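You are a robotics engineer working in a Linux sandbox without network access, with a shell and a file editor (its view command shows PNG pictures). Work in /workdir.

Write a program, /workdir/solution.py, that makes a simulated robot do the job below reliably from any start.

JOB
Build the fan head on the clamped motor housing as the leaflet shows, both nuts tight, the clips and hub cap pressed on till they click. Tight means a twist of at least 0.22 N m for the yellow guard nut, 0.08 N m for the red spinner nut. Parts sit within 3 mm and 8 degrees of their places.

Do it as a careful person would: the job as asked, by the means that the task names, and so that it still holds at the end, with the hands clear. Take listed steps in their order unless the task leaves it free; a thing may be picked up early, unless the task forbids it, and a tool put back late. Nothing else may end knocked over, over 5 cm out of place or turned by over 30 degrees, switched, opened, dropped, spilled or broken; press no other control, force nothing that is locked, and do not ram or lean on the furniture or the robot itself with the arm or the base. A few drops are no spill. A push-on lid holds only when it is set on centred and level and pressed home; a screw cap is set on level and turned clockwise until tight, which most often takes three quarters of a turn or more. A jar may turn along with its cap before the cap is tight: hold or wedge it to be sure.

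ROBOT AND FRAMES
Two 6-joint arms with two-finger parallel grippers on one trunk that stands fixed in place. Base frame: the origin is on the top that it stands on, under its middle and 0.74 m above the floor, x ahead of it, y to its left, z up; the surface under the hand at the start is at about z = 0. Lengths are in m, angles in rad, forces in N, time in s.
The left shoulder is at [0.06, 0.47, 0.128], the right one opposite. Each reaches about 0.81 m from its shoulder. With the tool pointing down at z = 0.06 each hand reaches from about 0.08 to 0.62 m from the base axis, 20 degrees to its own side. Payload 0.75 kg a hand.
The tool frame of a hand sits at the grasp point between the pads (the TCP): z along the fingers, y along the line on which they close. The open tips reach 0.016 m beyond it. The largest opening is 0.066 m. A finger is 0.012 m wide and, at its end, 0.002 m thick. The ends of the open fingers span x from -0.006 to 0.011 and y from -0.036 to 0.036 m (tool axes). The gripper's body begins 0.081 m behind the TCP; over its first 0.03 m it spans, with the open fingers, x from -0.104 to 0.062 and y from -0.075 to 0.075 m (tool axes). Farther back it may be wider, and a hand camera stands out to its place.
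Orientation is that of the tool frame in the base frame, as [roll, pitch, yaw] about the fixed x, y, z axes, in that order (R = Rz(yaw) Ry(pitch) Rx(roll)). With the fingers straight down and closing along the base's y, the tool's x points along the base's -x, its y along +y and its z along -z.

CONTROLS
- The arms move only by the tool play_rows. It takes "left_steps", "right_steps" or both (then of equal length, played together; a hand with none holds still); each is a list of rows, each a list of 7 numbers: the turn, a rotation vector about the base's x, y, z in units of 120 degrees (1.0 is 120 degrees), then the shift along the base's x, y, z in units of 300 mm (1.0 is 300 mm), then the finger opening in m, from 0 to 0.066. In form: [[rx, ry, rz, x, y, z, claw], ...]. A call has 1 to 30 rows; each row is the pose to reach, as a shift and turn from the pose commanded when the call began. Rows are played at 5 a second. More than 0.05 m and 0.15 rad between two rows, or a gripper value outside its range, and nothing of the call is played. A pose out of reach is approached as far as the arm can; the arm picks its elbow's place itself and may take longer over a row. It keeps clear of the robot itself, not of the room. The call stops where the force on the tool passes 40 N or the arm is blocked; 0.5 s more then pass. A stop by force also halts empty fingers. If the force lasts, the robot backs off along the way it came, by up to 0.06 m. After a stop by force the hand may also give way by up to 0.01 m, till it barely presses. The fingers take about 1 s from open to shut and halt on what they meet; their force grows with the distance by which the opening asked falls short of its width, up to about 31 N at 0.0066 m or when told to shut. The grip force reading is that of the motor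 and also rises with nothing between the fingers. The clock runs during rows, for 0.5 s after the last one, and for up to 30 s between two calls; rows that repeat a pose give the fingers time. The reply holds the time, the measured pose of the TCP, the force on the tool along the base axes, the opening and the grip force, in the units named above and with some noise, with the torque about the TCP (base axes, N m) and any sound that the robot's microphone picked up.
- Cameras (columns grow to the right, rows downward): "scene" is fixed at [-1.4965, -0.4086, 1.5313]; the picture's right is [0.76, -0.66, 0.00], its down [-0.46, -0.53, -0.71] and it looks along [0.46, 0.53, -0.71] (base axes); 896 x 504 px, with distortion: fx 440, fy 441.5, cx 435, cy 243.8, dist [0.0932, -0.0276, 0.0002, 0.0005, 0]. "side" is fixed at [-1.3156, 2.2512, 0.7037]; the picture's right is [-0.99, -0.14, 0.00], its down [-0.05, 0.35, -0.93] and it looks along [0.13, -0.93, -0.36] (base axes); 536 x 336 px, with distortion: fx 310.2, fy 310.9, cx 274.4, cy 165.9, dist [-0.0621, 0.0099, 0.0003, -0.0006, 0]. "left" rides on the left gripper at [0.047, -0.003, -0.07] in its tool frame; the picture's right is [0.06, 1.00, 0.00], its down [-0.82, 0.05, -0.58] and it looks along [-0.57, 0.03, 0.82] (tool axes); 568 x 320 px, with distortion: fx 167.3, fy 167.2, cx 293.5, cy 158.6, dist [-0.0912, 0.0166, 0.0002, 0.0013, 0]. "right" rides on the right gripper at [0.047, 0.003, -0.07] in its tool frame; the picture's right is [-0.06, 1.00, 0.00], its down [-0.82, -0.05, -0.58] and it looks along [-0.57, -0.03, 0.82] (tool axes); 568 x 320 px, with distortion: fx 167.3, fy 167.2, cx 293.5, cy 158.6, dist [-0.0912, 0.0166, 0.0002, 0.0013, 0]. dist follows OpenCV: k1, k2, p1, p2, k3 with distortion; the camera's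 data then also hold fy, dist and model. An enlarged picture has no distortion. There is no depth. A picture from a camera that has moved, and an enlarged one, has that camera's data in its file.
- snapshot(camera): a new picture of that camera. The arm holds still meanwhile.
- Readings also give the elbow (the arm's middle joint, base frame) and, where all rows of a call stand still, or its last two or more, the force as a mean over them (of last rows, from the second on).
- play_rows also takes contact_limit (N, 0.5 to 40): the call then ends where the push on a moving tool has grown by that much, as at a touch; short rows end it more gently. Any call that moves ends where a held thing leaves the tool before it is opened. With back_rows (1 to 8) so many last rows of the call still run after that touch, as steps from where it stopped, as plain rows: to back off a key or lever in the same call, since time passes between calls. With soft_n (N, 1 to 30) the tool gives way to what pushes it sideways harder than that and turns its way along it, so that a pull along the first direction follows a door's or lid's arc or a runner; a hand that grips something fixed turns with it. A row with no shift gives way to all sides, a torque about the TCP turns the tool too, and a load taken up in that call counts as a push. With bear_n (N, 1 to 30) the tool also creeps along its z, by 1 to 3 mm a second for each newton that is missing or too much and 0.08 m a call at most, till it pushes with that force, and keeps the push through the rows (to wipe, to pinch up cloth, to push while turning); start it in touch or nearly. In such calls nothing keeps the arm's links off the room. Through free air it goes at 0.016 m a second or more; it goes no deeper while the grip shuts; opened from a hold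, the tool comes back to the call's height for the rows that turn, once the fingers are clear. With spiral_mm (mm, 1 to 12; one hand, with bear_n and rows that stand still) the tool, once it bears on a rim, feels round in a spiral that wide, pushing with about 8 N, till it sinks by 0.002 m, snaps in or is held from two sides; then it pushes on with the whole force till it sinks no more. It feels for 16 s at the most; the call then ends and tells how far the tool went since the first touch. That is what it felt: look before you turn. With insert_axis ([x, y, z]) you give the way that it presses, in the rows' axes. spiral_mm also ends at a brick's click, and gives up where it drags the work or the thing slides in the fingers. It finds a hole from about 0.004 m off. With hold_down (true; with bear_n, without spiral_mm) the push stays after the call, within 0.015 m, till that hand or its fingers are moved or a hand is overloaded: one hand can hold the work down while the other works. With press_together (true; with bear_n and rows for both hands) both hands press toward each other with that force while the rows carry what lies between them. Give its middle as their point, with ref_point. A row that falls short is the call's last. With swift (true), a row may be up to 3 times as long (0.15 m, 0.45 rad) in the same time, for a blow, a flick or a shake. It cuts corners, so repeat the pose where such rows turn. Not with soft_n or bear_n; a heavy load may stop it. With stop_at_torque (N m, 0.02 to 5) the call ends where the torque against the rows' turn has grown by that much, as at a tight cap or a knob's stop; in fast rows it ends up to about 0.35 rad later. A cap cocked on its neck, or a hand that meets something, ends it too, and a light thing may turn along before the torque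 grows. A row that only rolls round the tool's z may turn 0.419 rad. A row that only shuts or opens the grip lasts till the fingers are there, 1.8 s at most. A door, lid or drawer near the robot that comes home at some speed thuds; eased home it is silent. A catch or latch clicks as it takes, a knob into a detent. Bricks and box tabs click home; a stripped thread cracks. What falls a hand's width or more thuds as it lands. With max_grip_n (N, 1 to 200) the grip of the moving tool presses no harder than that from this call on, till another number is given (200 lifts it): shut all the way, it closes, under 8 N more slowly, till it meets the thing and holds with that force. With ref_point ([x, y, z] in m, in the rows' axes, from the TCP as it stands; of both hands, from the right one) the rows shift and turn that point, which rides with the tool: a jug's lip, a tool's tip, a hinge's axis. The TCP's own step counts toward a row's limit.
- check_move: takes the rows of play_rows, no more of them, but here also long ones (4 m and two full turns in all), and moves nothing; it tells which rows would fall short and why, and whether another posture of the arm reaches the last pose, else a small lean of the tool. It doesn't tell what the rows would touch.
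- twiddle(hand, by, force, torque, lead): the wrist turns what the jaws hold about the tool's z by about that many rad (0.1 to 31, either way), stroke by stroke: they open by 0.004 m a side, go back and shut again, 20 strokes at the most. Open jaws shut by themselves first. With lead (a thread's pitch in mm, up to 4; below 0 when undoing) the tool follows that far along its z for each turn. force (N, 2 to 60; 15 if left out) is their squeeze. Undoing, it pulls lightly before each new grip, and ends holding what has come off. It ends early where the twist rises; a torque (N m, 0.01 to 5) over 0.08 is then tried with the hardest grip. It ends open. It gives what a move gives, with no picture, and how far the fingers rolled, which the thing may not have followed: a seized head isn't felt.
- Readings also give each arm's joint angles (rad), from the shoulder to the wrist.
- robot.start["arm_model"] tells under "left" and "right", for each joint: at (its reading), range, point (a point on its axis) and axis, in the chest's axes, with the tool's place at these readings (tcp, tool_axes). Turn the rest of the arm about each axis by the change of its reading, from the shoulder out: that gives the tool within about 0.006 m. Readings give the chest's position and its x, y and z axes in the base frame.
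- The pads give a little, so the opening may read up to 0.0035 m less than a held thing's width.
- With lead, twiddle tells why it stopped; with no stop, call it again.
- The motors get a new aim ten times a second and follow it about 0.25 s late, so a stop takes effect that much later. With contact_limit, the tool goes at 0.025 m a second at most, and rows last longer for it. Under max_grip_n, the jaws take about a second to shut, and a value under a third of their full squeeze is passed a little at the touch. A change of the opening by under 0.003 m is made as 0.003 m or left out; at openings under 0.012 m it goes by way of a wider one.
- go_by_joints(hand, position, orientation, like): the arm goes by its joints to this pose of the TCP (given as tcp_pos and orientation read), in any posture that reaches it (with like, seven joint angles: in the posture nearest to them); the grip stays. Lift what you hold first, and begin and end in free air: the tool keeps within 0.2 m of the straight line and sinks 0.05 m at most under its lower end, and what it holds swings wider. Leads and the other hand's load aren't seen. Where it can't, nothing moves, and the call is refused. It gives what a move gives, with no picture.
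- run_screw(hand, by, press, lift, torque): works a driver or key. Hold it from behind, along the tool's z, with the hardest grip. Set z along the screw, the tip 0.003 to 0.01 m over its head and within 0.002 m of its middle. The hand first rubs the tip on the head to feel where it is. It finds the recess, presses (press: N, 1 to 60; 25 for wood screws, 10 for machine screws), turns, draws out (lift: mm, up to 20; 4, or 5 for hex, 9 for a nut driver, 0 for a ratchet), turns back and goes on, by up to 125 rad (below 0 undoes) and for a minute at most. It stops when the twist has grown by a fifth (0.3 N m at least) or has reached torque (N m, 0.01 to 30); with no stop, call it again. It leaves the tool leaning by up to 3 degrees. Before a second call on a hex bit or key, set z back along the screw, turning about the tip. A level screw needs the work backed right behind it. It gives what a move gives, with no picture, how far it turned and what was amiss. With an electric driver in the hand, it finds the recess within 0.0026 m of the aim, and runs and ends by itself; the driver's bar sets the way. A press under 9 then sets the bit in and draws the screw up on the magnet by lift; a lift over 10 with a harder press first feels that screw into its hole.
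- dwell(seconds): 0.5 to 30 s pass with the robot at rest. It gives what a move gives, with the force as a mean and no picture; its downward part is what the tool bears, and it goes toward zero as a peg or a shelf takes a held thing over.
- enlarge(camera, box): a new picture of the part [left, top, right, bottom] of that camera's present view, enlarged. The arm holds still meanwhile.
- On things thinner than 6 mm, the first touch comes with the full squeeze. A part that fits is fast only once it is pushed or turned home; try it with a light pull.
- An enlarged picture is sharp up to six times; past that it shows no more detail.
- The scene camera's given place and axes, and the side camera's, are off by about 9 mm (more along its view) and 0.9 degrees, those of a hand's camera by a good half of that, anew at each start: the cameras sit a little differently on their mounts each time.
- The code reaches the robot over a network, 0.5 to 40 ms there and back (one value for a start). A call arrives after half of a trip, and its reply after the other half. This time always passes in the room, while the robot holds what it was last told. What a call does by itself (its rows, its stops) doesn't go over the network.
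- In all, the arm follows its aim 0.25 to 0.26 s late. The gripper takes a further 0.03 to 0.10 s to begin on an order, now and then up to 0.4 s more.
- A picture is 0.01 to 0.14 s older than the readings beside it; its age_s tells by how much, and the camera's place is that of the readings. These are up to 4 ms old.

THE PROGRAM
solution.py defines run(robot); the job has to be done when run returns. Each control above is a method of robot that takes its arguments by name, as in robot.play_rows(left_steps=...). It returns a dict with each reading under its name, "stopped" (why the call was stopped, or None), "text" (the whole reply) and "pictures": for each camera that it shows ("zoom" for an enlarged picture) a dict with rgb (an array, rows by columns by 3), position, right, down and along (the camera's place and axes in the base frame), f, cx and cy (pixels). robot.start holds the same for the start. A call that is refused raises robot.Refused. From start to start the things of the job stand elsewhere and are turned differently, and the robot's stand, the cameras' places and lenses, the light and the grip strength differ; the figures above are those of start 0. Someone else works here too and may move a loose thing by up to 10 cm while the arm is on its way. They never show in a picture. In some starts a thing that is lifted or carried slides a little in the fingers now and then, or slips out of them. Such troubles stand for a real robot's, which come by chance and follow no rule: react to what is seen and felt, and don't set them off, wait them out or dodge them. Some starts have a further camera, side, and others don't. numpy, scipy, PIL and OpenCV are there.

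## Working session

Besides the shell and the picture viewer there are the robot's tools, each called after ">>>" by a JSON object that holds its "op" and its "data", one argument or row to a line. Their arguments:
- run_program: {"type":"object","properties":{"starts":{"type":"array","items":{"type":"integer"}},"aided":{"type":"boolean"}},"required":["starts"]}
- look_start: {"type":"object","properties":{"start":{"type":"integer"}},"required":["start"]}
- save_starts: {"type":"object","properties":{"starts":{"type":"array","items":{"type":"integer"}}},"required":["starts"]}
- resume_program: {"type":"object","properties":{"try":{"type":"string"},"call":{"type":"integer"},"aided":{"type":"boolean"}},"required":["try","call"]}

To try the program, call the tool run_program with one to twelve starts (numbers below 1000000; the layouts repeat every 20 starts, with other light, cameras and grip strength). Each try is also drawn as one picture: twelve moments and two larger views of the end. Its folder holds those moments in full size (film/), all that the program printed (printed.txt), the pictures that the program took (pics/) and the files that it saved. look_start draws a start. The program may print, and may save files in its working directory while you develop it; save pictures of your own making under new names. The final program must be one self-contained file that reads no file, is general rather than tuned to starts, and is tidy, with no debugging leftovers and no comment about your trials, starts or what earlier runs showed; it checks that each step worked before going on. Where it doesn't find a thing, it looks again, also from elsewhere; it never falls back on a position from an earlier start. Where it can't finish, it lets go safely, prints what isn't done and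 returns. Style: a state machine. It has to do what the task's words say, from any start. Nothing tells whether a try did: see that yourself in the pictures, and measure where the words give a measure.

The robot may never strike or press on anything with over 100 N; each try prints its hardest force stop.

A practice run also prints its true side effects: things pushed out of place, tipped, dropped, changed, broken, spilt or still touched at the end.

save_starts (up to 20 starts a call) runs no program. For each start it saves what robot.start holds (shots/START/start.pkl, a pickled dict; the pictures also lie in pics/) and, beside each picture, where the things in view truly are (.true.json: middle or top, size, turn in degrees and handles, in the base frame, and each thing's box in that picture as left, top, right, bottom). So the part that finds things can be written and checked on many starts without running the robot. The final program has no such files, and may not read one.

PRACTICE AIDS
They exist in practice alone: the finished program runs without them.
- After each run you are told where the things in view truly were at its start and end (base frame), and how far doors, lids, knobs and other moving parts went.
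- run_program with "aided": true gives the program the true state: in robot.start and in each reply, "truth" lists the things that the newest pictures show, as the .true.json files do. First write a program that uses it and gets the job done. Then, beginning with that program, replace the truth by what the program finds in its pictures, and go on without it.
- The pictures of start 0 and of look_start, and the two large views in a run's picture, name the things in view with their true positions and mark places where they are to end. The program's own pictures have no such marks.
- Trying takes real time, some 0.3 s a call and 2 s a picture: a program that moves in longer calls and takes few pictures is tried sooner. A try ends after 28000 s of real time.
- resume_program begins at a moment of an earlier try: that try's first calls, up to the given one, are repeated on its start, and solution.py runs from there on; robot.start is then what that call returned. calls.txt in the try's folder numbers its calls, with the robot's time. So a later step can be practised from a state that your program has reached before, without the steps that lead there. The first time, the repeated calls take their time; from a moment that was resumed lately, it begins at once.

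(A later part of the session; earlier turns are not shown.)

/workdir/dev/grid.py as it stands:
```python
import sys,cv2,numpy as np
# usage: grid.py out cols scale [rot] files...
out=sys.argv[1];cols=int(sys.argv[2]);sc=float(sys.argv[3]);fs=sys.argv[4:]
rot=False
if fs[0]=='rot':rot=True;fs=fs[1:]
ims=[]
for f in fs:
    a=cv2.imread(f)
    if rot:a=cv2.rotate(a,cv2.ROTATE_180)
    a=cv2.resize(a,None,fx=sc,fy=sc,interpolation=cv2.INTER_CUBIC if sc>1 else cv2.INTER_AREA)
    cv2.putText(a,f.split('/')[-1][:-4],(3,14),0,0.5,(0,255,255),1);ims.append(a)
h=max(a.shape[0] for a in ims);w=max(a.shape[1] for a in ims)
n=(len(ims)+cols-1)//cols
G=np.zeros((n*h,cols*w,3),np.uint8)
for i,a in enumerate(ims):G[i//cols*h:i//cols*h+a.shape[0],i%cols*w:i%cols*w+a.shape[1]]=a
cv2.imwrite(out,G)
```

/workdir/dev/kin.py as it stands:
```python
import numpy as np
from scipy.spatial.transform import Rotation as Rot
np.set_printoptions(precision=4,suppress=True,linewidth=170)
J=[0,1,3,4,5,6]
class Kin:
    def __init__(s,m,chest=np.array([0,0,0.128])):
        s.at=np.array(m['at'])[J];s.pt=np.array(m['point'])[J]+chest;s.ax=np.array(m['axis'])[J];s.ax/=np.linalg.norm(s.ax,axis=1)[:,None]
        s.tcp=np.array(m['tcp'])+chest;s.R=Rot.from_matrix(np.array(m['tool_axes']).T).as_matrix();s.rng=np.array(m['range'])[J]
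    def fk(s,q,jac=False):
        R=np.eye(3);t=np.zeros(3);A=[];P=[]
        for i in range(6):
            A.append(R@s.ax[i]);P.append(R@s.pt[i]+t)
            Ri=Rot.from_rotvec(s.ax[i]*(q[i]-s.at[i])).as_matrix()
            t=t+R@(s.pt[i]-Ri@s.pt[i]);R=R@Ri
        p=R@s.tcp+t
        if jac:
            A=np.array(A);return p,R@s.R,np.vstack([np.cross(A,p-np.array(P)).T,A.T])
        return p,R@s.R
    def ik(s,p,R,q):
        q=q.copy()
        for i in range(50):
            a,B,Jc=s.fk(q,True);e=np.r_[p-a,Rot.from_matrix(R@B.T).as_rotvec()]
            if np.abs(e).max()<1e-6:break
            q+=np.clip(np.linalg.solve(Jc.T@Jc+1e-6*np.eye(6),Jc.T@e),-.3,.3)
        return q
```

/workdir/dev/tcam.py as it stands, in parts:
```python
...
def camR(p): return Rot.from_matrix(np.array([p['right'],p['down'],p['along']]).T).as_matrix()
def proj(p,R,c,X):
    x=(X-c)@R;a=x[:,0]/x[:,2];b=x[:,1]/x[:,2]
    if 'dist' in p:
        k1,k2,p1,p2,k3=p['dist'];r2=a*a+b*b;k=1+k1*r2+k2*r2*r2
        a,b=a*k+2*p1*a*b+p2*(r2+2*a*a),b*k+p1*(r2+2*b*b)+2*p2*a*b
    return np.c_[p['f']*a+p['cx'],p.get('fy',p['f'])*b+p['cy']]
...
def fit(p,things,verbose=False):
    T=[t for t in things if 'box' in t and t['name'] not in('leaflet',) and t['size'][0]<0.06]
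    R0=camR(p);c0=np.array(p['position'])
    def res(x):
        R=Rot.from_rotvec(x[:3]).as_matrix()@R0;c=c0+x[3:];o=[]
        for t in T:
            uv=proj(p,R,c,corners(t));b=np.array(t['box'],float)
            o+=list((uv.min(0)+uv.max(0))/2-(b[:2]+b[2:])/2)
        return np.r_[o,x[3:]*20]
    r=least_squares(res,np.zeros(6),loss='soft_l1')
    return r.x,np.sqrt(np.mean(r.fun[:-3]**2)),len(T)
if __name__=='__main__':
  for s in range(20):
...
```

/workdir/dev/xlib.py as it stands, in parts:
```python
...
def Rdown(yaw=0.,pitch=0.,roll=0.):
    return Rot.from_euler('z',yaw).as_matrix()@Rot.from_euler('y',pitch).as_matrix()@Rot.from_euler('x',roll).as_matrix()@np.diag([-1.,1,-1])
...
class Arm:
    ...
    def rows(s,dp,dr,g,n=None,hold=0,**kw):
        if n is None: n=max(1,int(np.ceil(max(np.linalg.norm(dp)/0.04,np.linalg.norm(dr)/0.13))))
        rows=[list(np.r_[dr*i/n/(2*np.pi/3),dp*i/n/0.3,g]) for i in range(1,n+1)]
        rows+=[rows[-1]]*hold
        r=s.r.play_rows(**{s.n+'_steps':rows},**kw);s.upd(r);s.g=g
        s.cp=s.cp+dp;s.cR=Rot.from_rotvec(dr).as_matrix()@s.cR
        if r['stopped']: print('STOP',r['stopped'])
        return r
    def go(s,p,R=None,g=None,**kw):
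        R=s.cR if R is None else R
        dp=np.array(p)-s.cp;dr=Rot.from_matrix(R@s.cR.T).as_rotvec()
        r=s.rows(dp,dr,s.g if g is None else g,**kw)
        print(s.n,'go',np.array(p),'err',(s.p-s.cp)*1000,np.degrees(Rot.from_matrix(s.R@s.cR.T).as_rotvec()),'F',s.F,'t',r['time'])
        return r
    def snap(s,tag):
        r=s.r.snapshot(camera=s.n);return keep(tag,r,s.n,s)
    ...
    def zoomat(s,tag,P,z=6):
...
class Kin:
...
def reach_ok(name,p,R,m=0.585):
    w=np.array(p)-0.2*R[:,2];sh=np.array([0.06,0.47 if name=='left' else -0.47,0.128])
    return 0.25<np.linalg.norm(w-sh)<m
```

>>> {"op": "run_program", "data": {
  "starts": [4,1],
  "aided": true
}}

```text
start 4: the program ran to its end; ended at 138 s after 244 calls; force stops 2, the hardest at 40 N; side effects: none; picture: runs/005_start4/film.png
truly, at the start (base frame, m): fan motor middle [0.462, -0.025, 0.039], turned 42.0 degrees; grey rear guard middle [0.214, 0.227, 0.022], turned -33.0 degrees; teal rotor middle [0.541, 0.232, 0.01], turned 170.0 degrees; white front guard middle [0.218, -0.223, 0.026], turned -162.0 degrees; yellow guard nut middle [0.436, 0.392, 0.007], turned -71.0 degrees; red spinner nut middle [0.448, -0.292, 0.008], turned 6.0 degrees; teal hub cap middle [0.489, -0.399, 0.007], turned 29.0 degrees; blue guard clip middle [0.298, -0.055, 0.007], turned 24.0 degrees; blue guard clip middle [0.416, 0.08, 0.007], turned -32.0 degrees; blue guard clip middle [0.36, -0.385, 0.007], turned -150.0 degrees; leaflet middle [0.634, -0.09, 0.133], turned -90.0 degrees
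truly, at the end (base frame, m): fan motor middle [0.462, -0.025, 0.039], turned 42.0 degrees; grey rear guard middle [0.214, 0.227, 0.022], turned -33.0 degrees; teal rotor middle [0.541, 0.232, 0.01], turned 170.0 degrees; white front guard middle [0.218, -0.223, 0.026], turned -162.0 degrees; yellow guard nut middle [0.436, 0.392, 0.007], turned -71.0 degrees; red spinner nut middle [0.448, -0.292, 0.008], turned 6.0 degrees; teal hub cap middle [0.489, -0.399, 0.007], turned 29.0 degrees; blue guard clip middle [0.189, 0.045, 0.007], turned 2.0 degrees; blue guard clip middle [0.298, -0.055, 0.007], turned 24.0 degrees; blue guard clip middle [0.36, -0.385, 0.007], turned -150.0 degrees
22] F [ 2.  -3.2  3.6] t 104.8
left go [0.2482 0.0086 0.1999] err [ 1.0501 -0.7557 -4.6593] [ 0.7811 -0.1997  0.3703] F [-6.6 13.6 -8.4] t 105.9
left go [0.318  0.0093 0.14  ] err [0.1461 1.2625 1.9424] [ 0.7624 -0.1463  0.0293] F [-11.1  18.8  -5.9] t 107.3
left go [0.2462 0.2158 0.178 ] err [ 4.8026 -3.7703  0.5579] [0.2232 1.1761 0.382 ] F [ 6.2 -9.6  2.4] t 109.9
left go [0.1401 0.089  0.1991] err [3.4186 0.8918 4.0992] [-0.2502  0.4575 -0.0093] F [-2.7 12.3 -6. ] t 111.8
left go [0.1328 0.0852 0.1963] err [3.5154 1.3064 3.4083] [-0.0638  0.2332  0.037 ] F [-2.  13.2 -6.3] t 112.8
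left go [0.2328 0.0087 0.1489] err [1.2373 0.6464 1.2024] [-0.0472  0.1387 -0.3638] F [-6.  15.9 -5.2] t 114.5
left go [0.1503 0.1228 0.1632] err [ 3.8003 -2.7284 -4.9399] [0.8499 0.6905 0.6726] F [  4.5 -12.7   3. ] t 116.1
left go [0.301  0.0777 0.1631] err [ 1.1246 -1.2813  1.7304] [0.1435 0.9687 0.2684] F [-8.9 13.4 -6.2] t 117.7
left go [0.3061 0.0702 0.1673] err [ 0.4771 -1.0576  1.9588] [0.0134 0.9722 0.1244] F [-10.5  14.6  -5.6] t 118.8
left go [0.3165 0.0256 0.1534] err [1.6183 0.2703 0.7268] [0.4243 1.6664 0.598 ] F [-10.6  18.6  -6.7] t 120.2
left go [0.243  0.1225 0.1912] err [ 8.0307 -3.3352 -6.481 ] [0.7165 1.2007 0.2198] F [  7.7 -14.    2.8] t 121.8
left go [0.2748 0.1666 0.1385] err [ 3.5598 -2.4111 -3.8267] [0.882  1.8052 0.3668] F [  7.5 -11.4   2.1] t 123.1
left go [0.2677 0.1617 0.1307] err [3.1163 2.4334 4.129 ] [-0.1794  0.7861  0.0236] F [-7.9 10.2 -3.4] t 124.1
left go [0.2676 0.1109 0.1342] err [2.1552 3.3999 2.5147] [0.1646 1.3633 0.5876] F [-6.8 12.  -3.8] t 125.3
left go [0.3499 0.0564 0.1472] err [-0.1285  1.3212  0.6217] [ 0.7411  1.6517 -0.066 ] F [-9.4 13.7 -4.5] t 127.2
left go [0.3153 0.009  0.1271] err [2.4454 3.1127 1.5766] [0.8536 1.1292 0.2116] F [-10.3  19.2  -6. ] t 128.6
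left go [0.3036 0.0101 0.1286] err [  2.4282   0.1359 -15.4914] [ 2.2268  2.2835 -0.1455] F [  7.7 -14.4  -0.5] t 129.6
left go [0.2858 0.0651 0.121 ] err [  1.8366  -0.9885 -10.2785] [ 1.7949  1.9648 -0.2241] F [  8.6 -16.3   1.8] t 130.9
left go [0.3129 0.0331 0.1896] err [0.3948 1.9897 1.2958] [0.3372 1.2106 0.1354] F [-13.9  19.   -9.3] t 132.3
left go [0.2168 0.0729 0.1926] err [ 3.8749 -2.4136 -7.8315] [1.1376 1.1349 0.0186] F [  7.4 -14.5   3.8] t 134.7
left go [0.2216 0.0678 0.1896] err [1.3725 1.4769 1.7878] [-0.0395  0.7132  0.3344] F [-5.5 14.6 -6.2] t 135.7
left go [0.22 0.42 0.25] err [ 6.3 -5.5  8.2] [-0.4925 -0.2288 -0.0922] F [ 7.6 -3.1  5.4] t 138.1

start 1: the program ran to its end; ended at 137 s after 244 calls; force stops 0; side effects: none; picture: runs/005_start1/film.png
truly, at the start (base frame, m): fan motor middle [0.221, -0.032, 0.039], turned 127.0 degrees; grey rear guard middle [0.24, 0.143, 0.022], turned -76.0 degrees; teal rotor middle [0.569, 0.231, 0.01], turned -126.0 degrees; white front guard middle [0.359, -0.245, 0.026], turned -91.0 degrees; yellow guard nut middle [0.181, 0.32, 0.007], turned -59.0 degrees; red spinner nut middle [0.401, -0.033, 0.008], turned -134.0 degrees; teal hub cap middle [0.205, -0.397, 0.007], turned -150.0 degrees; blue guard clip middle [0.216, -0.16, 0.007], turned 131.0 degrees; blue guard clip middle [0.453, -0.113, 0.007], turned 19.0 degrees; blue guard clip middle [0.495, -0.226, 0.007], turned -46.0 degrees; blue guard clip middle [0.336, -0.436, 0.007], turned -74.0 degrees; leaflet middle [0.634, -0.14, 0.133], turned -90.0 degrees
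truly, at the end (base frame, m): fan motor middle [0.221, -0.032, 0.039], turned 127.0 degrees; grey rear guard middle [0.24, 0.143, 0.022], turned -76.0 degrees; teal rotor middle [0.569, 0.231, 0.01], turned -126.0 degrees; white front guard middle [0.359, -0.245, 0.026], turned -91.0 degrees; yellow guard nut middle [0.181, 0.32, 0.007], turned -59.0 degrees; red spinner nut middle [0.401, -0.033, 0.008], turned -134.0 degrees; teal hub cap middle [0.205, -0.397, 0.007], turned -150.0 degrees; blue guard clip middle [0.216, -0.16, 0.007], turned 131.0 degrees; blue guard clip middle [0.453, -0.113, 0.007], turned 19.0 degrees; blue guard clip middle [0.495, -0.226, 0.007], turned -46.0 degrees; blue guard clip middle [0.336, -0.436, 0.007], turned -74.0 degrees
 104.8
left go [0.2482 0.0086 0.1999] err [-1.9499  2.7443  0.4407] [ 0.1186 -0.246   0.0741] F [-6.6 16.2 -7.8] t 105.8
left go [0.318  0.0093 0.14  ] err [-3.6539  5.3625  3.6424] [ 0.4488 -0.0311  0.0279] F [-9.8 16.4 -4.3] t 107.1
left go [0.2462 0.2158 0.178 ] err [ 0.1026 -0.7703  1.3579] [0.0585 1.4098 0.3177] F [ 6.1 -9.3  2. ] t 109.7
left go [0.1401 0.089  0.1991] err [-2.3814  5.0918  4.1992] [-0.5024  0.606   0.2199] F [-2.4 11.4 -6.4] t 111.5
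left go [0.1328 0.0852 0.1963] err [-1.7846  4.7064  4.1083] [-0.6509  0.5189 -0.0644] F [-1.6 13.  -6. ] t 112.5
left go [0.2328 0.0087 0.1489] err [-1.2627  4.2464  3.1024] [-0.4636  0.1658 -0.2493] F [-6.9 16.7 -5.1] t 114.0
left go [0.1503 0.1228 0.1632] err [-0.9997  3.2716 -4.0399] [0.7405 1.0552 0.2793] F [  2.6 -12.2   1.7] t 115.6
left go [0.301  0.0777 0.1631] err [-4.3754  6.0187  1.4304] [-0.287   1.4425  0.2095] F [-8.7 12.3 -5.7] t 117.2
left go [0.3061 0.0702 0.1673] err [-3.6229  4.9424  2.0588] [0.0751 1.1693 0.1214] F [-9.1 12.8 -6. ] t 118.3
left go [0.3165 0.0256 0.1534] err [-1.9817  4.6703  2.0268] [0.2747 1.9085 0.4238] F [-9.3 17.  -6.1] t 119.6
left go [0.243  0.1225 0.1912] err [ 1.8307 -0.6352 -5.881 ] [0.6136 1.4615 0.0984] F [  7.8 -12.5   3.3] t 121.2
left go [0.2748 0.1666 0.1385] err [-1.8402  1.9889 -2.9267] [ 0.9939  2.021  -0.0297] F [  7.2 -11.7   2.1] t 122.4
left go [0.2677 0.1617 0.1307] err [-1.9837  6.1334  4.329 ] [-0.3297  1.1573 -0.0133] F [-5.9  9.9 -4.5] t 123.4
left go [0.2676 0.1109 0.1342] err [-1.3448  4.6999  3.2147] [0.0603 1.5744 0.4732] F [-3.9  7.8 -2.2] t 124.6
left go [0.3499 0.0564 0.1472] err [-4.4285  4.4212  2.7217] [0.6824 2.1617 0.1944] F [-8.3 13.2 -4. ] t 126.4
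left go [0.3153 0.009  0.1271] err [-0.4546  5.1127  1.9766] [ 0.7951  1.6128 -0.0752] F [-10.2  18.2  -4.5] t 127.8
left go [0.3036 0.0101 0.1286] err [  0.6282   3.5359 -14.8914] [2.3247 2.7348 0.082 ] F [ 12.  -19.4   2.8] t 128.8
left go [0.2858 0.0651 0.121 ] err [-2.4634  2.2115 -8.6785] [ 1.6332  2.3053 -0.566 ] F [  7.9 -15.1   0.6] t 129.9
left go [0.3129 0.0331 0.1896] err [-2.6052  3.2897  2.8958] [-0.0001  1.1274  0.0165] F [-12.5  19.   -8.8] t 131.3
left go [0.2168 0.0729 0.1926] err [-0.7251  0.5864 -6.6315] [ 0.6703  1.3997 -0.089 ] F [  6.4 -14.6   3.8] t 133.5
left go [0.2216 0.0678 0.1896] err [-1.9275  4.9769  3.1878] [-0.3253  0.7402  0.4533] F [-4.7 14.2 -5.9] t 134.5
left go [0.22 0.42 0.25] err [0.8 0.1 5.9] [-0.664   0.1158 -0.2052] F [ 8.1 -2.8  4.6] t 136.8
```

```bash
cd /workdir/runs/005_start4; grep -B1 -A1 STOP printed.txt; cat > /workdir/dev/ortho.py <<'E'
import sys,pickle;sys.path.insert(0,'/workdir/dev')
from tcam import *
def ortho(p,R,c,x0,x1,y0,y1,res,z=0,gray=False):
    xs=np.arange(x1,x0,-res);ys=np.arange(y1,y0,-res)
    X=np.stack(np.meshgrid(xs,ys,indexing='ij'),-1).reshape(-1,2);X=np.c_[X,np.full(len(X),z)]
    uv=proj(p,R,c,X);d=(X-c)@R
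    bad=(d[:,2]<0.01)|(np.hypot(d[:,0],d[:,1])>2.6*d[:,2]);uv[bad]=-10
    uv=uv.reshape(len(xs),len(ys),2).astype(np.float32)
    return cv2.remap(p['rgb'],uv[...,0],uv[...,1],cv2.INTER_CUBIC)
if __name__=='__main__':
    o=[]
    for n in sys.argv[1:]:
        p=pickle.load(open(n+'.pkl','rb'))['pic']
        a=ortho(p,camR(p),p['position'],0.15,0.55,-0.2,0.2,0.001)
        g=a.astype(np.float32).mean(2);h=(cv2.GaussianBlur(g,(0,0),1)-cv2.GaussianBlur(g,(0,0),6))/(cv2.GaussianBlur(g,(0,0),6)+5)
        o.append(np.vstack([a,np.repeat(np.clip(128+h*1500,0,255).astype(np.uint8)[...,None],3,2)]))
    cv2.imwrite('/workdir/dev/a.png',np.hstack(o)[:,:,::-1])
E
python3 /workdir/dev/ortho.py r00w r00z r04w r04z
```

```text
left go [0.22 0.42 0.25] err [ 2.8 -2.1  7.1] [-0.6414 -0.2275 -0.1101] F [ 6.6 -3.2  5.4] t 2.4
STOP stopped in row 7 (right hand): the arm was blocked; the commanded pose is now the measured one
right go [ 0.22 -0.42  0.25] err [22.6 46.6  7.8] [-0.1121  0.8025 -0.2851] F [-4.3 -9.2 -5.5] t 4.4
STOP stopped in row 2 (right hand): the arm was blocked; the commanded pose is now the measured one
right go [ 0.3312 -0.0561  0.1659] err [ -85.8289 -312.7304   88.9664] [ -1.3136   0.7977 -44.4452] F [ 3.4  2.8 -0.1] t 5.3
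STOP stopped in row 2 (right hand): the arm was blocked (upper arm on something outside); the commanded pose is now the measured one
right go [0.1936 0.0146 0.1711] err [  54.1864 -380.0714   76.6111] [-0.9546 -8.4243 -8.9523] F [2.5 0.5 3.4] t 6.6
--
right go [ 0.2526 -0.019   0.128 ] err [  55.9487 -378.3246   76.5057] [ -3.4763  -8.8376 -10.0953] F [-1.4  0.3  4.7] t 52.7
STOP stopped in row 6 (right hand): the arm was blocked (upper arm on something outside); the commanded pose is now the measured one
right go [0.1528 0.008  0.1327] err [  99.5278 -387.8733   57.2185] [ -4.6157 -10.8652 -23.7323] F [ 5.9 -4.9 -4.2] t 54.3
--
right go [ 0.2844 -0.027   0.1667] err [  98.0627 -387.0145   55.531 ] [  5.63    -7.2076 -24.7322] F [-8.3  1.2 -5.9] t 66.8
STOP stopped in row 7 (right hand): the force on the tool passed its limit at 40 N (the readings are from after the stop); the commanded pose is now the measured one
right go [ 0.3101 -0.1553  0.1479] err [  95.5266 -356.2861   60.7232] [ 14.0078  -7.3683 -21.9251] F [ 2.8 -0.9  1.1] t 68.9
right go [ 0.3063 -0.1394  0.1351] err [  95.3284 -356.4862   64.5167] [ 13.1453  -7.1876 -22.9913] F [ 2.9 -1.8  4.3] t 69.9
STOP stopped in row 4 (right hand): the force on the tool passed its limit at 40 N (the readings are from after the stop); the commanded pose is now the measured one
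right go [ 0.22 -0.42  0.25] err [173.4 -85.4 -43.5] [ 12.1897 -11.4128  36.5417] F [ 4.8 -2.2  4.1] t 71.3
```

View /workdir/dev/a.png

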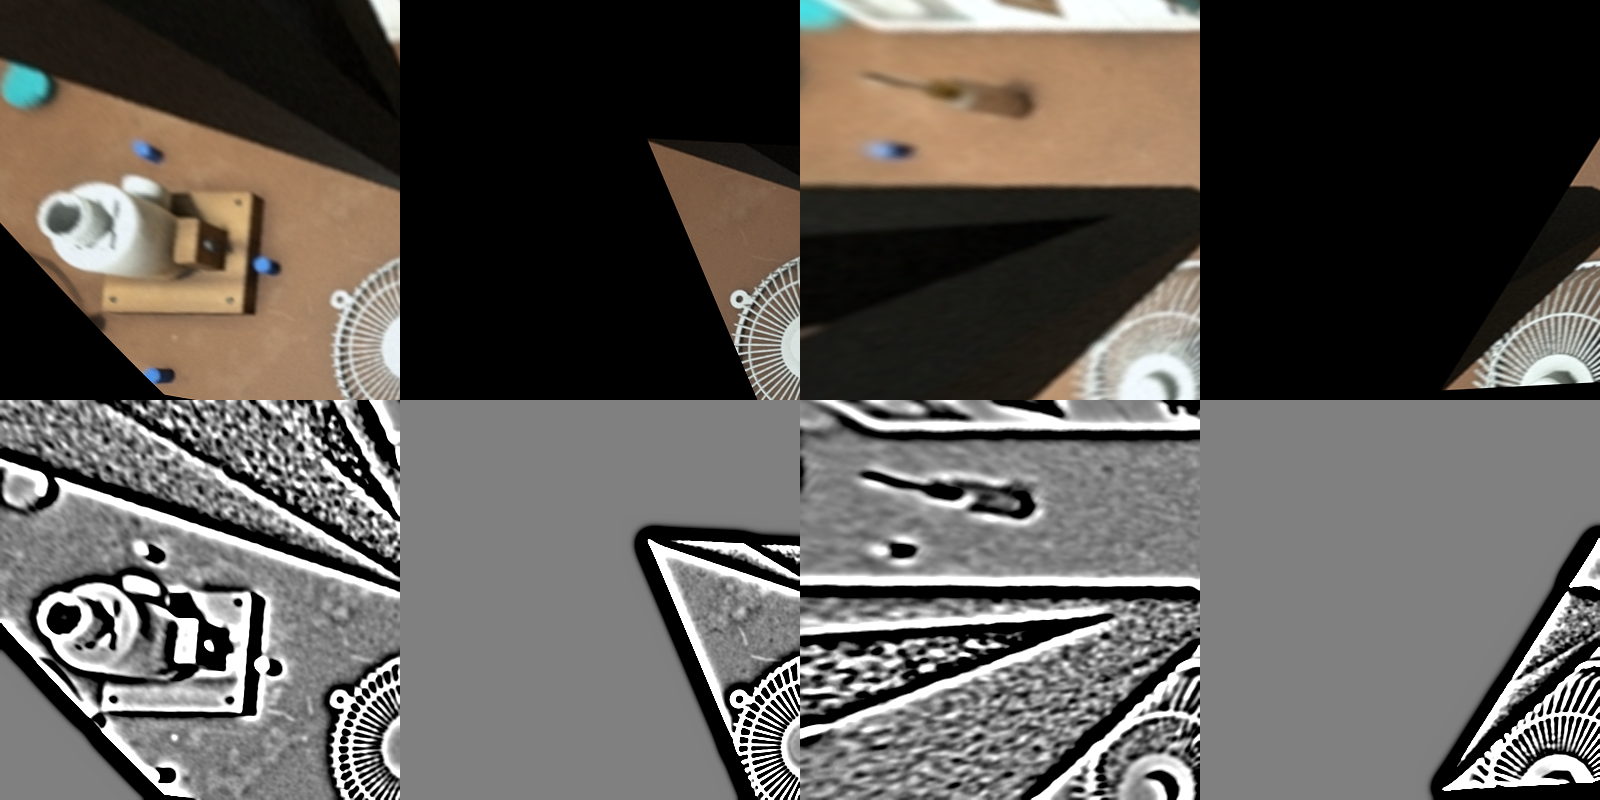

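View /workdir/runs/005_start4/film.png

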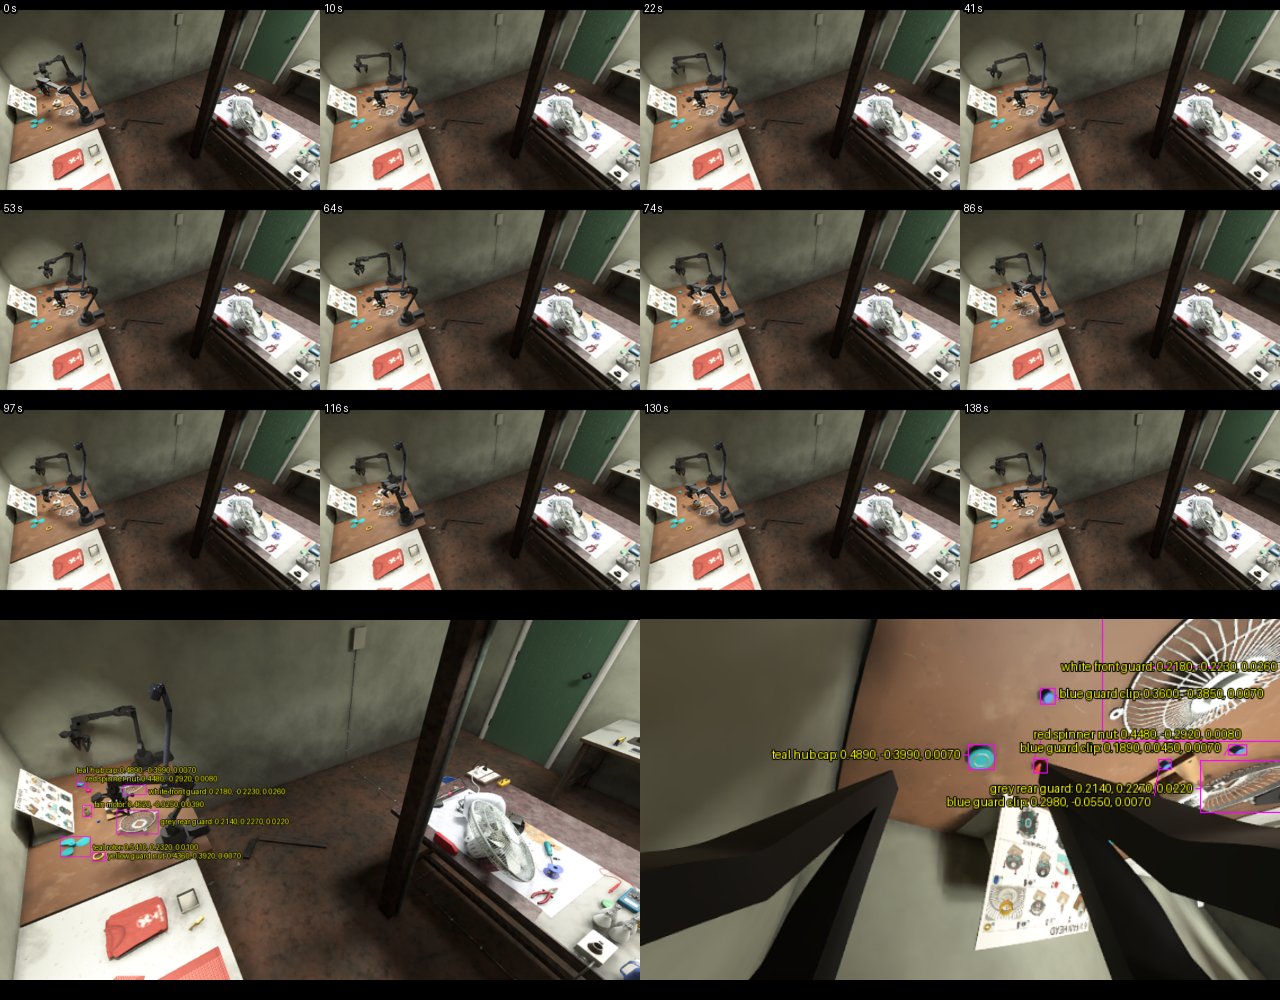

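```bash
cd /workdir; python3 -c "
import pickle
d=pickle.load(open('runs/005_start4/r00w.pkl','rb'));print(d['p'],d['q'])
import cv2,numpy as np
ims=[]
for s in range(20):
    a=pickle.load(open(f'shots/{s}/start.pkl','rb'))['pictures']['scene']['rgb'];a=cv2.resize(a,(400,225),interpolation=cv2.INTER_AREA);cv2.putText(a,str(s),(5,20),0,0.7,(255,255,0),2);ims.append(a)
cv2.imwrite('dev/a.png',np.vstack([np.hstack(ims[i*4:i*4+4]) for i in range(5)])[:,:,::-1])
"
```

```text
[ 0.2454 -0.3688  0.2549] [ 0.504 -0.466  0.     1.93  -0.003  1.703  0.504]
```

View /workdir/dev/a.png

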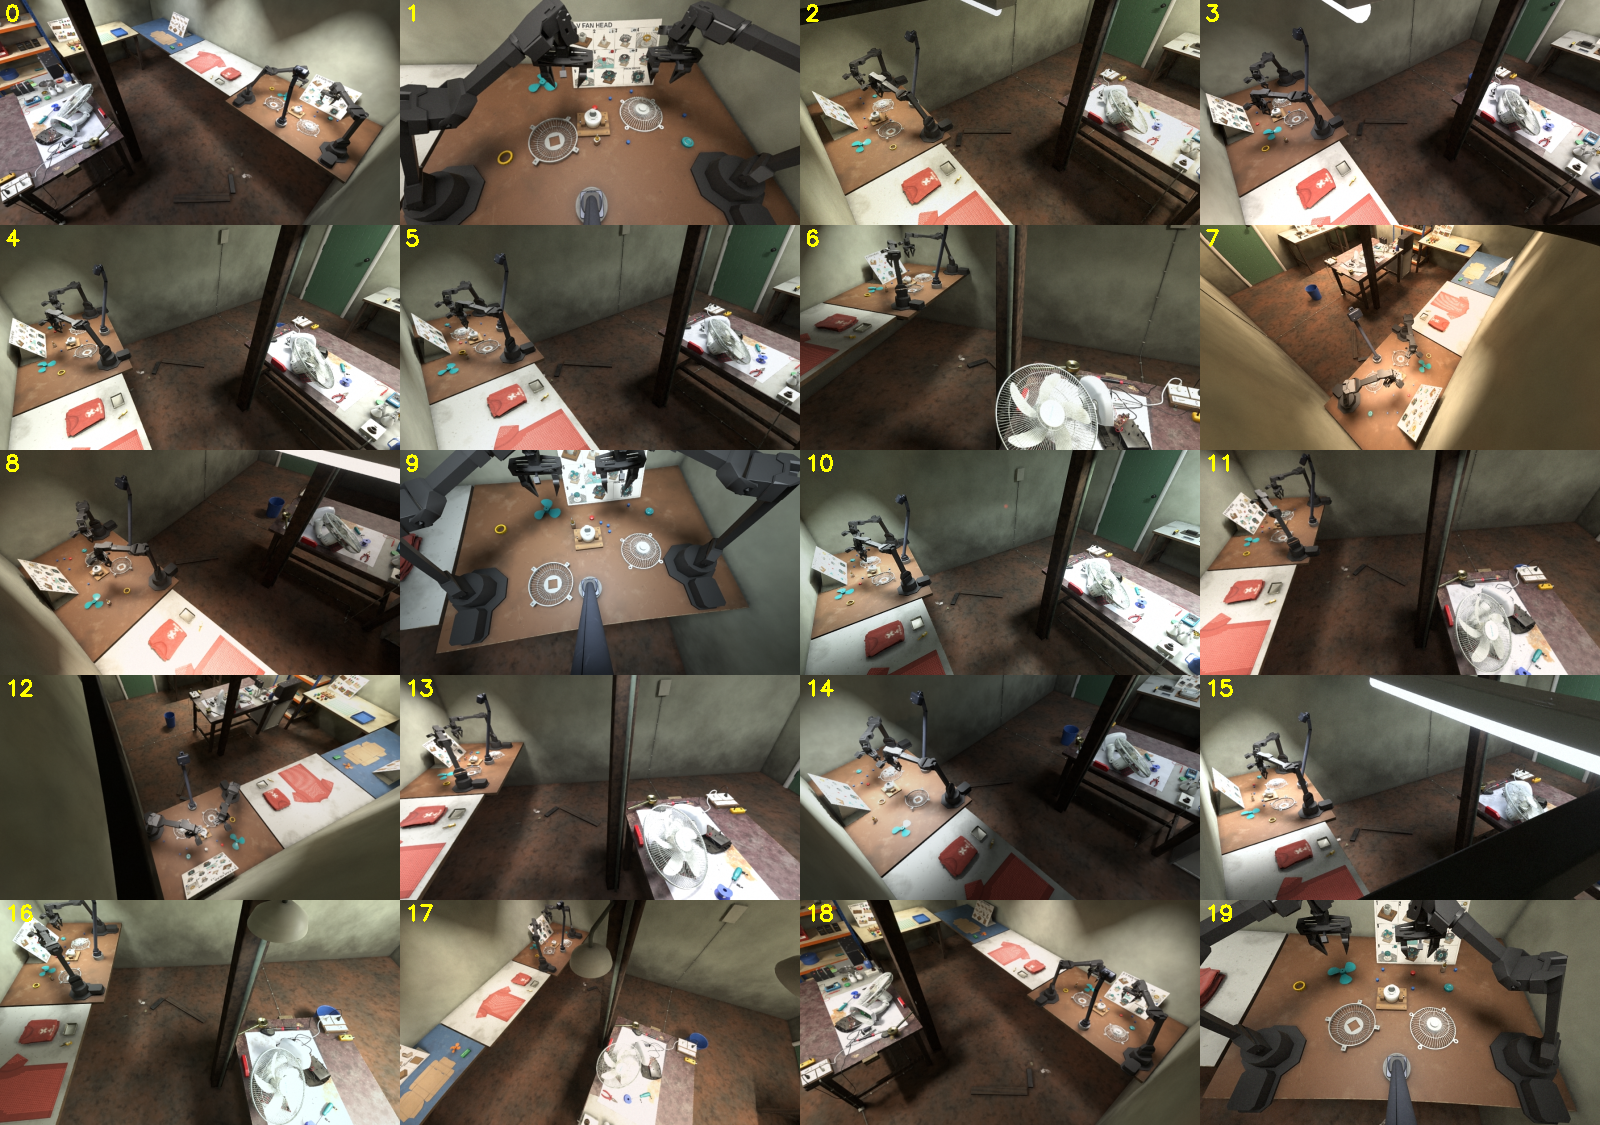

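```bash
cd /workdir; cat > dev/a3.py <<'E'
import sys,pickle,glob;sys.path.insert(0,'/workdir/dev')
from tcam import *
from kin import *
np.set_printoptions(precision=2,suppress=True,linewidth=170)
def score(rgb,k):
    a=rgb.astype(np.float32)+4;r,g,b=a[...,0],a[...,1],a[...,2];s=r+g+b
    if k=='blue':return (b-np.maximum(r,g))/s,0.07
    if k=='red':return (r-g-1.5*np.abs(g-b))/s,0.17
    if k=='yell':return (np.minimum(r,g)-b)/s,0.2
    if k=='teal':return (np.minimum(g,b)-r)/s,0.07
K={'blue guard clip':('blue',.007,.014),'red spinner nut':('red',.0115,.015),'teal hub cap':('teal',.02,.014),'yellow guard nut':('yell',.0245,.013)}
th=np.linspace(0,2*np.pi,24,endpoint=False)
def sil(p,R,c,t):
    _,r,h=K[t['name']];X=np.vstack([np.c_[t['centre'][0]+r*np.cos(th),t['centre'][1]+r*np.sin(th),np.full(24,z)] for z in(0,h)])
    H=cv2.convexHull(proj(p,R,c,X).astype(np.float32));m=cv2.moments(H);return np.array([m['m10'],m['m01']])/m['m00'],m['m00']
def obs(d,things):
    p=d['pic'];R=camR(p);c=p['position'];out=[];B={}
    for k in('blue','red','yell','teal'):
        s,t=score(p['rgb'],k);m=((s>t)&(p['rgb'].max(2)>35)).astype(np.uint8)
        B[k]=[]
        for cn in cv2.findContours(m,cv2.RETR_EXTERNAL,cv2.CHAIN_APPROX_NONE)[0]:
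            H=cv2.convexHull(cn);M=cv2.moments(H)
            x,y,w,h=cv2.boundingRect(H)
            if M['m00']>12 and x>1 and y>1 and x+w<566 and y+h<318 and (p['rgb'][max(y-3,0):y+h+3,max(x-3,0):x+w+3].max(2)<30).mean()<0.03:B[k].append((np.array([M['m10'],M['m01']])/M['m00'],M['m00']+cv2.arcLength(H,True)/2))
    for t in things:
        if t['name'] in K:
            x=(np.array(t['centre'])-c)@R
            if x[2]<0.03 or np.hypot(x[0],x[1])>2.2*x[2]:continue
            u,a=sil(p,R,c,t)
            C=[(np.linalg.norm(b[0]-u),b) for b in B[K[t['name']][0]] if 0.65<b[1]/a<1.6]
            if C:
                e,b=min(C,key=lambda x:x[0])
                if e<22:out.append((t,b[0]))
    return out
def load(run,arm):
    st=pickle.load(open(run+'/start.pkl','rb'));T={}
    D=[pickle.load(open(f,'rb')) for f in sorted(glob.glob(f'{run}/{arm[0]}??w.pkl'))]
    for d in D+[st]:
        for t in d['truth']:T[(t['name'],tuple(t['centre']))]=t
    for d in D:d['obs']=obs(d,T.values())
    return st,D
if __name__=='__main__':
  for run,arm in(('runs/005_start1','right'),):
    st,D=load(run,arm)
    for i,d in enumerate(D):
        p=d['pic'];R0=camR(p);c0=p['position']
        if len(d['obs'])<4:continue
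        def res(x):
            R=Rot.from_rotvec(x[:3]).as_matrix()@R0
            return np.r_[np.concatenate([sil(p,R,c0+x[3:],t)[0]-u for t,u in d['obs']]),x[3:]*20]
        r=least_squares(res,np.zeros(6),loss='soft_l1',diff_step=None,x_scale=.01,jac=lambda x:np.array([(res(x+e*1e-3)-res(x-e*1e-3))/2e-3 for e in np.eye(6)]).T)
        print(i,len(d['obs']),'rms %.2f'%np.sqrt(np.mean(r.fun[:-3]**2)),'base',np.degrees(r.x[:3]),r.x[3:]*1e3,'tool',np.degrees(r.x[:3])@d['R'],r.x[3:]@d['R']*1e3,d['q'][J])
E
python3 dev/a3.py
```

```text
28 4 rms 0.03 base [3.69 3.09 0.54] [ 4.96 -5.35 -1.68] tool [-2.14  4.31 -0.52] [-6.67 -2.9   1.76] [ 1.17  0.49  1.21 -0.01  1.45  1.59]
34 5 rms 0.14 base [3.7  3.03 1.6 ] [ 6.15 -4.46 -1.65] tool [-2.74  3.87 -1.72] [-7.13 -2.56  1.76] [ 1.12  0.57  0.83 -0.01  1.77  1.39]
35 4 rms 0.09 base [4.04 3.08 1.54] [ 7.29 -5.26 -0.65] tool [-3.24  3.9  -1.57] [-8.28 -3.5   0.62] [1.11 0.57 0.81 0.01 1.76 1.34]
```

```bash
cd /workdir; cat > dev/a4.py <<'E'
import sys;sys.path.insert(0,'/workdir/dev')
from a3 import *
def ctr(t): return np.array([t['centre'][0],t['centre'][1],K[t['name']][2]/2])
for run,arm in(('runs/005_start1','right'),('runs/005_start1','left'),('runs/005_start4','left')):
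    st,D=load(run,arm);Kn=Kin(st['arm_model'][arm])
    D=[d for d in D if d['obs']]
    for d in D:
        p=d['pic'];d['cR']=camR(p);d['c']=p['position'];d['X']=np.array([ctr(t) for t,u in d['obs']])
        d['u']=np.array([u-(sil(p,d['cR'],d['c'],t)[0]-proj(p,d['cR'],d['c'],ctr(t)[None])[0]) for t,u in d['obs']])
        d['J']=Kn.fk(d['q'][J],True)[2]
    print(run,arm,len(D),sum(len(d['obs']) for d in D))
    def run_model(name,n,f,w=10):
        def res(x):
            o=[]
            for d in D:
                dp,dr=f(d,x[6:]);Rr=Rot.from_rotvec(dr).as_matrix()
                c=d['p']+dp+Rr@(d['c']-d['p']+d['R']@x[3:6]);R=Rr@Rot.from_rotvec(d['R']@x[:3]).as_matrix()@d['cR']
                o.append((proj(d['pic'],R,c,d['X'])-d['u']).ravel())
            return np.r_[np.concatenate(o),x[:3]*30,x[3:6]*60,x[6:]*w]
        r=least_squares(res,np.zeros(n+6),loss='soft_l1',f_scale=0.5)
        e=np.abs(r.fun[:-n-6]);print(name,'med %.2f p90 %.2f'%(np.median(e),np.percentile(e,90)),'cam',np.degrees(r.x[:3]),r.x[3:6]*1e3,'x',r.x[6:]*1e3)
    run_model('cam only',0,lambda d,x:(np.zeros(3),np.zeros(3)))
    run_model('tool const',6,lambda d,x:(d['R']@x[:3],d['R']@x[3:]),3)
    run_model('base const',6,lambda d,x:(x[:3],x[3:]),3)
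    def jo(d,x):
        v=d['J']@x;return v[:3],v[3:]
    run_model('joint',6,jo,3)
    def jg(d,x):
        v=d['J']@(x[:6]+x[6:]*d['J'][2]);return v[:3],v[3:]
    run_model('joint+g',12,jg,3)
    def jb(d,x):
        v=d['J']@x[:6];return v[:3]+x[6:9],v[3:]+x[9:12]
    run_model('joint+base',12,jb,3)
    def jt(d,x):
        v=d['J']@x[:6];return v[:3]+d['R']@x[6:9],v[3:]+d['R']@x[9:12]
    run_model('joint+tool',12,jt,3)
E
python3 dev/a4.py
```

```text
runs/005_start1 right 37 72
cam only med 3.45 p90 10.94 cam [-8.08  3.4   0.84] [-11.04 -10.06 -18.56] x []
tool const med 3.35 p90 11.19 cam [ 0.01  0.07 -0.11] [-0.02  0.   -0.04] x [  -7.74   -1.14  -17.67 -145.61   62.56   18.28]
base const med 0.70 p90 2.16 cam [-0.39 -0.02 -4.64] [-8.2  -5.87 -3.81] x [ -4.93   6.25  -4.75  65.47  62.24 -74.52]
joint med 0.24 p90 0.72 cam [-0.52 -0.31 -0.42] [-7.29 -2.23  7.05] x [-21.5   -9.72   3.7   83.04 -20.1  -29.65]
joint+g med 0.19 p90 0.67 cam [-0.34 -0.21 -0.04] [-7.78 -1.08 10.05] x [ -20.61  -44.63   35.07   80.9   -21.39  -35.44    0.    -52.89   85.85  -57.59 -115.72   -0.19]
joint+base med 0.13 p90 0.51 cam [-0.3  -0.23  0.02] [-8.71 -0.79  6.32] x [-24.63   1.51  -9.92  77.78 -24.61 -45.08  -5.72  -3.86   0.58   0.58   3.27  -4.65]
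joint+tool med 0.25 p90 0.70 cam [-0.96 -0.09 -0.42] [-7.99  6.71 19.33] x [-23.2   -5.14   2.03  82.54 -19.49 -31.02   0.68  -9.92 -13.56   4.81  -5.03  -0.4 ]
runs/005_start1 left 39 116
cam only med 2.90 p90 7.68 cam [-1.15  1.37  2.53] [-9.38  7.62 -1.26] x []
tool const med 2.92 p90 7.68 cam [-0.31  0.22  0.38] [-0.02  0.02 -0.  ] x [ -8.22   7.03  -0.47 -14.61  20.83  37.88]
base const med 0.68 p90 1.96 cam [ 0.08  0.27 -0.82] [  2.64  -1.46 -10.64] x [  1.22  -0.79  -7.51  48.25 -71.84 -61.4 ]
joint med 0.17 p90 0.54 cam [-0.37  0.57  0.11] [ 1.31 -1.11 -6.62] x [ 23.29  11.55 -11.94 -73.3    8.6  -21.65]
joint+g med 0.17 p90 0.49 cam [-0.34  0.52 -0.  ] [ 1.55 -1.11 -6.02] x [ 23.32  14.74 -14.64 -73.23  11.66 -23.74   0.     4.36   2.59 -28.05  -4.83   0.15]
joint+base med 0.15 p90 0.50 cam [-0.29  0.49  0.08] [ 1.86 -0.76 -8.09] x [ 20.19   6.99 -12.12 -70.71  15.93 -23.59  -0.38  -2.36  -3.86   0.81  -4.97  -1.05]
joint+tool med 0.17 p90 0.54 cam [ 0.39 -0.31  0.03] [-3.17 -0.24 -9.08] x [ 22.7   10.91 -11.19 -72.72   8.11  -0.86   5.56   0.45   3.41 -14.34  14.74  22.35]
runs/005_start4 left 40 114
cam only med 2.88 p90 9.85 cam [-0.52 -1.94  3.95] [ 16.51 -12.33  -0.65] x []
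tool const med 2.88 p90 9.86 cam [-0.27  0.21  0.91] [ 0.03 -0.04 -0.01] x [ 13.86 -14.73  -2.35  -4.5  -37.83  53.18]
base const med 0.71 p90 2.36 cam [-0.9  -0.91  8.96] [ 2.19  3.61 -1.76] x [  1.07  -0.18  -0.38 -49.59  97.94  91.78]
joint med 0.22 p90 0.61 cam [-0.42 -0.6   0.81] [ 1.33 -1.47  0.06] x [-29.29  -1.25  -5.53  85.61   0.01 -85.95]
joint+g med 0.21 p90 0.57 cam [-0.47 -0.23  0.49] [-0.33 -2.15  3.48] x [-29.39 -19.72   7.59  84.64   1.45 -90.83  -0.   -18.65  35.84 -87.02 -93.82  -0.01]
joint+base med 0.16 p90 0.46 cam [-0.49  0.05  0.16] [-1.91 -2.58 -3.22] x [-29.39  -1.07 -10.89  83.98  -1.89 -96.02  -2.85   3.02  -4.37  -3.66  -4.41  -0.12]
joint+tool med 0.21 p90 0.57 cam [0.7  0.11 0.72] [  7.28 -10.78  -5.5 ] x [-29.21  -2.83  -2.12  86.81  -2.82 -44.75  -7.68   9.95   5.08 -20.69 -12.46  42.04]
```

```bash
cd /workdir; python3 - <<'E'
s=open('dev/xlib.py').read()
s=s.replace("print(s.n,'go',","log(s.n,'go',").replace("LOG=[]","def log(*a): print(*a,file=open('log.txt','a'))")
s=s.replace("if r['stopped']: print('STOP',r['stopped'])","if r['stopped']: print('STOP',r['stopped']);s.cp=s.p.copy();s.cR=s.R.copy()")
open('dev/xlib.py','w').write(s)
E
cat > dev/e4.py <<'E'
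def run(robot):
    L=Arm(robot,'left');R=Arm(robot,'right')
    pickle.dump(robot.start,open('start.pkl','wb'))
    T={t['name']:np.array(t['centre']) for t in robot.start['truth']}
    T['clip']=np.array([0.36,-0.385,0.007]);T['housing']=np.array([0.312,0.02,0.06])
    L.go([0.35,0.40,0.22])
    plan=[(R,'white front guard','fg',[(0,.06,.16,1.8),(-.7,.13,.09,1.8),(-1.4,.16,.07,2),(.6,.14,.09,1.8)]),
      (R,'clip','cl',[(0.3,.03,.05,6),(.5,.08,.03,6),(1.0,.05,.04,6)]),
      (R,'red spinner nut','rn',[(0.3,0.0,.05,6),(0.2,.07,.03,6),(.9,.05,.04,6)]),
      (R,'teal hub cap','hc',[(0.3,0.0,.05,4),(0.2,.07,.03,5),(-.3,.05,.04,4)]),
      (R,'fan motor','mo',[(0.,-0.02,.13,5),(0.3,.08,.06,2.5),(.0,.12,.10,3.5),(-.7,.09,.06,2.5)]),
      (R,'housing','ho',[(0.,-0.04,.15,3),(0.,.05,.13,3),(.6,.1,.1,3),(-.8,.1,.1,3),(-0.8,-0.04,.15,3),(.8,0.0,.14,3)]),
      (L,'grey rear guard','rg',[(0,.03,.16,1.8),(.7,.11,.09,1.6),(1.4,.16,.07,2),(-.6,.1,.09,1.5)]),
      (L,'yellow guard nut','yn',[(0.,-0.03,.06,4),(0.2,.07,.03,4),(-.5,.04,.04,3.5)]),
      (L,'teal rotor','ro',[(0.,-0.03,.09,2),(0.2,.11,.04,2),(-.6,.04,.05,4),(.8,.1,.04,3)]),
      (L,'housing','hl',[(0.,-0.02,.14,3),(0.,.05,.13,3),(.6,.1,.1,3),(-.8,.1,.1,3)])]
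    for A,n,tag,V in plan:
        if A is L and R.cp[1]>-0.2: R.go([R.cp[0],R.cp[1],0.2]);R.go([0.36,-0.33,0.2],Rdown(.4))
        P=T[n];sh=np.array([.06,.47 if A is L else -.47]);az=np.arctan2(*(P[:2]-sh)[::-1])
        for i,(a,d,z,zm) in enumerate(V):
            y=az+a;p=np.array([P[0]-d*np.cos(y),P[1]-d*np.sin(y),z+0.008])
            if not reach_ok(A.n,p,Rdown(y),0.598) or A is R and np.hypot(*(p[:2]-sh))<0.24: print('skip',tag,i);continue
            h=max(z+.008,0.13 if tag in('ho','hl','mo') else 0.09)
            if A.cp[2]<h:A.go([A.cp[0],A.cp[1],h])
            A.go([p[0],p[1],h],Rdown(y));A.go(p,hold=2)
            A.snap(f'{A.n[0]}_{tag}{i}w');A.zoomat(f'{A.n[0]}_{tag}{i}z',P,zm)
E
cat dev/xlib.py dev/e4.py > solution.py
```

```text
(no output)
```

>>> {"op": "run_program", "data": {
  "starts": [4],
  "aided": true
}}

```text
start 4: the program ran to its end; ended at 130 s after 154 calls; force stops 0; side effects: none; picture: runs/006_start4/film.png
truly, at the start (base frame, m): fan motor middle [0.462, -0.025, 0.039], turned 42.0 degrees; grey rear guard middle [0.214, 0.227, 0.022], turned -33.0 degrees; teal rotor middle [0.541, 0.232, 0.01], turned 170.0 degrees; white front guard middle [0.218, -0.223, 0.026], turned -162.0 degrees; yellow guard nut middle [0.436, 0.392, 0.007], turned -71.0 degrees; red spinner nut middle [0.448, -0.292, 0.008], turned 6.0 degrees; teal hub cap middle [0.489, -0.399, 0.007], turned 29.0 degrees; blue guard clip middle [0.298, -0.055, 0.007], turned 24.0 degrees; blue guard clip middle [0.416, 0.08, 0.007], turned -32.0 degrees; blue guard clip middle [0.36, -0.385, 0.007], turned -150.0 degrees; leaflet middle [0.634, -0.09, 0.133], turned -90.0 degrees
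truly, at the end (base frame, m): fan motor middle [0.462, -0.025, 0.039], turned 42.0 degrees; grey rear guard middle [0.214, 0.227, 0.022], turned -33.0 degrees; teal rotor middle [0.541, 0.232, 0.01], turned 170.0 degrees; white front guard middle [0.218, -0.223, 0.026], turned -162.0 degrees; yellow guard nut middle [0.436, 0.392, 0.007], turned -71.0 degrees; red spinner nut middle [0.448, -0.292, 0.008], turned 6.0 degrees; teal hub cap middle [0.489, -0.399, 0.007], turned 29.0 degrees; blue guard clip middle [0.189, 0.045, 0.007], turned 2.0 degrees; blue guard clip middle [0.298, -0.055, 0.007], turned 24.0 degrees; blue guard clip middle [0.416, 0.08, 0.007], turned -32.0 degrees; blue guard clip middle [0.36, -0.385, 0.007], turned -150.0 degrees; leaflet middle [0.634, -0.09, 0.133], turned -90.0 degrees
skip fg 0
skip fg 1
skip fg 3
skip mo 0
skip ho 0
skip ho 4
```

```bash
cd /workdir/runs/006_start4; python3 ../../dev/grid.py ../../dev/a.png 3 1 rot r_cl[01]z.png r_rn[01]z.png r_hc[01]z.png r_mo?z.png l_yn?z.png;  python3 ../../dev/grid.py ../../dev/b.png 3 1 rot l_ro?z.png l_rg?z.png r_fg?z.png l_hl0z.png r_ho[12]z.png
```

```text
(no output)
```

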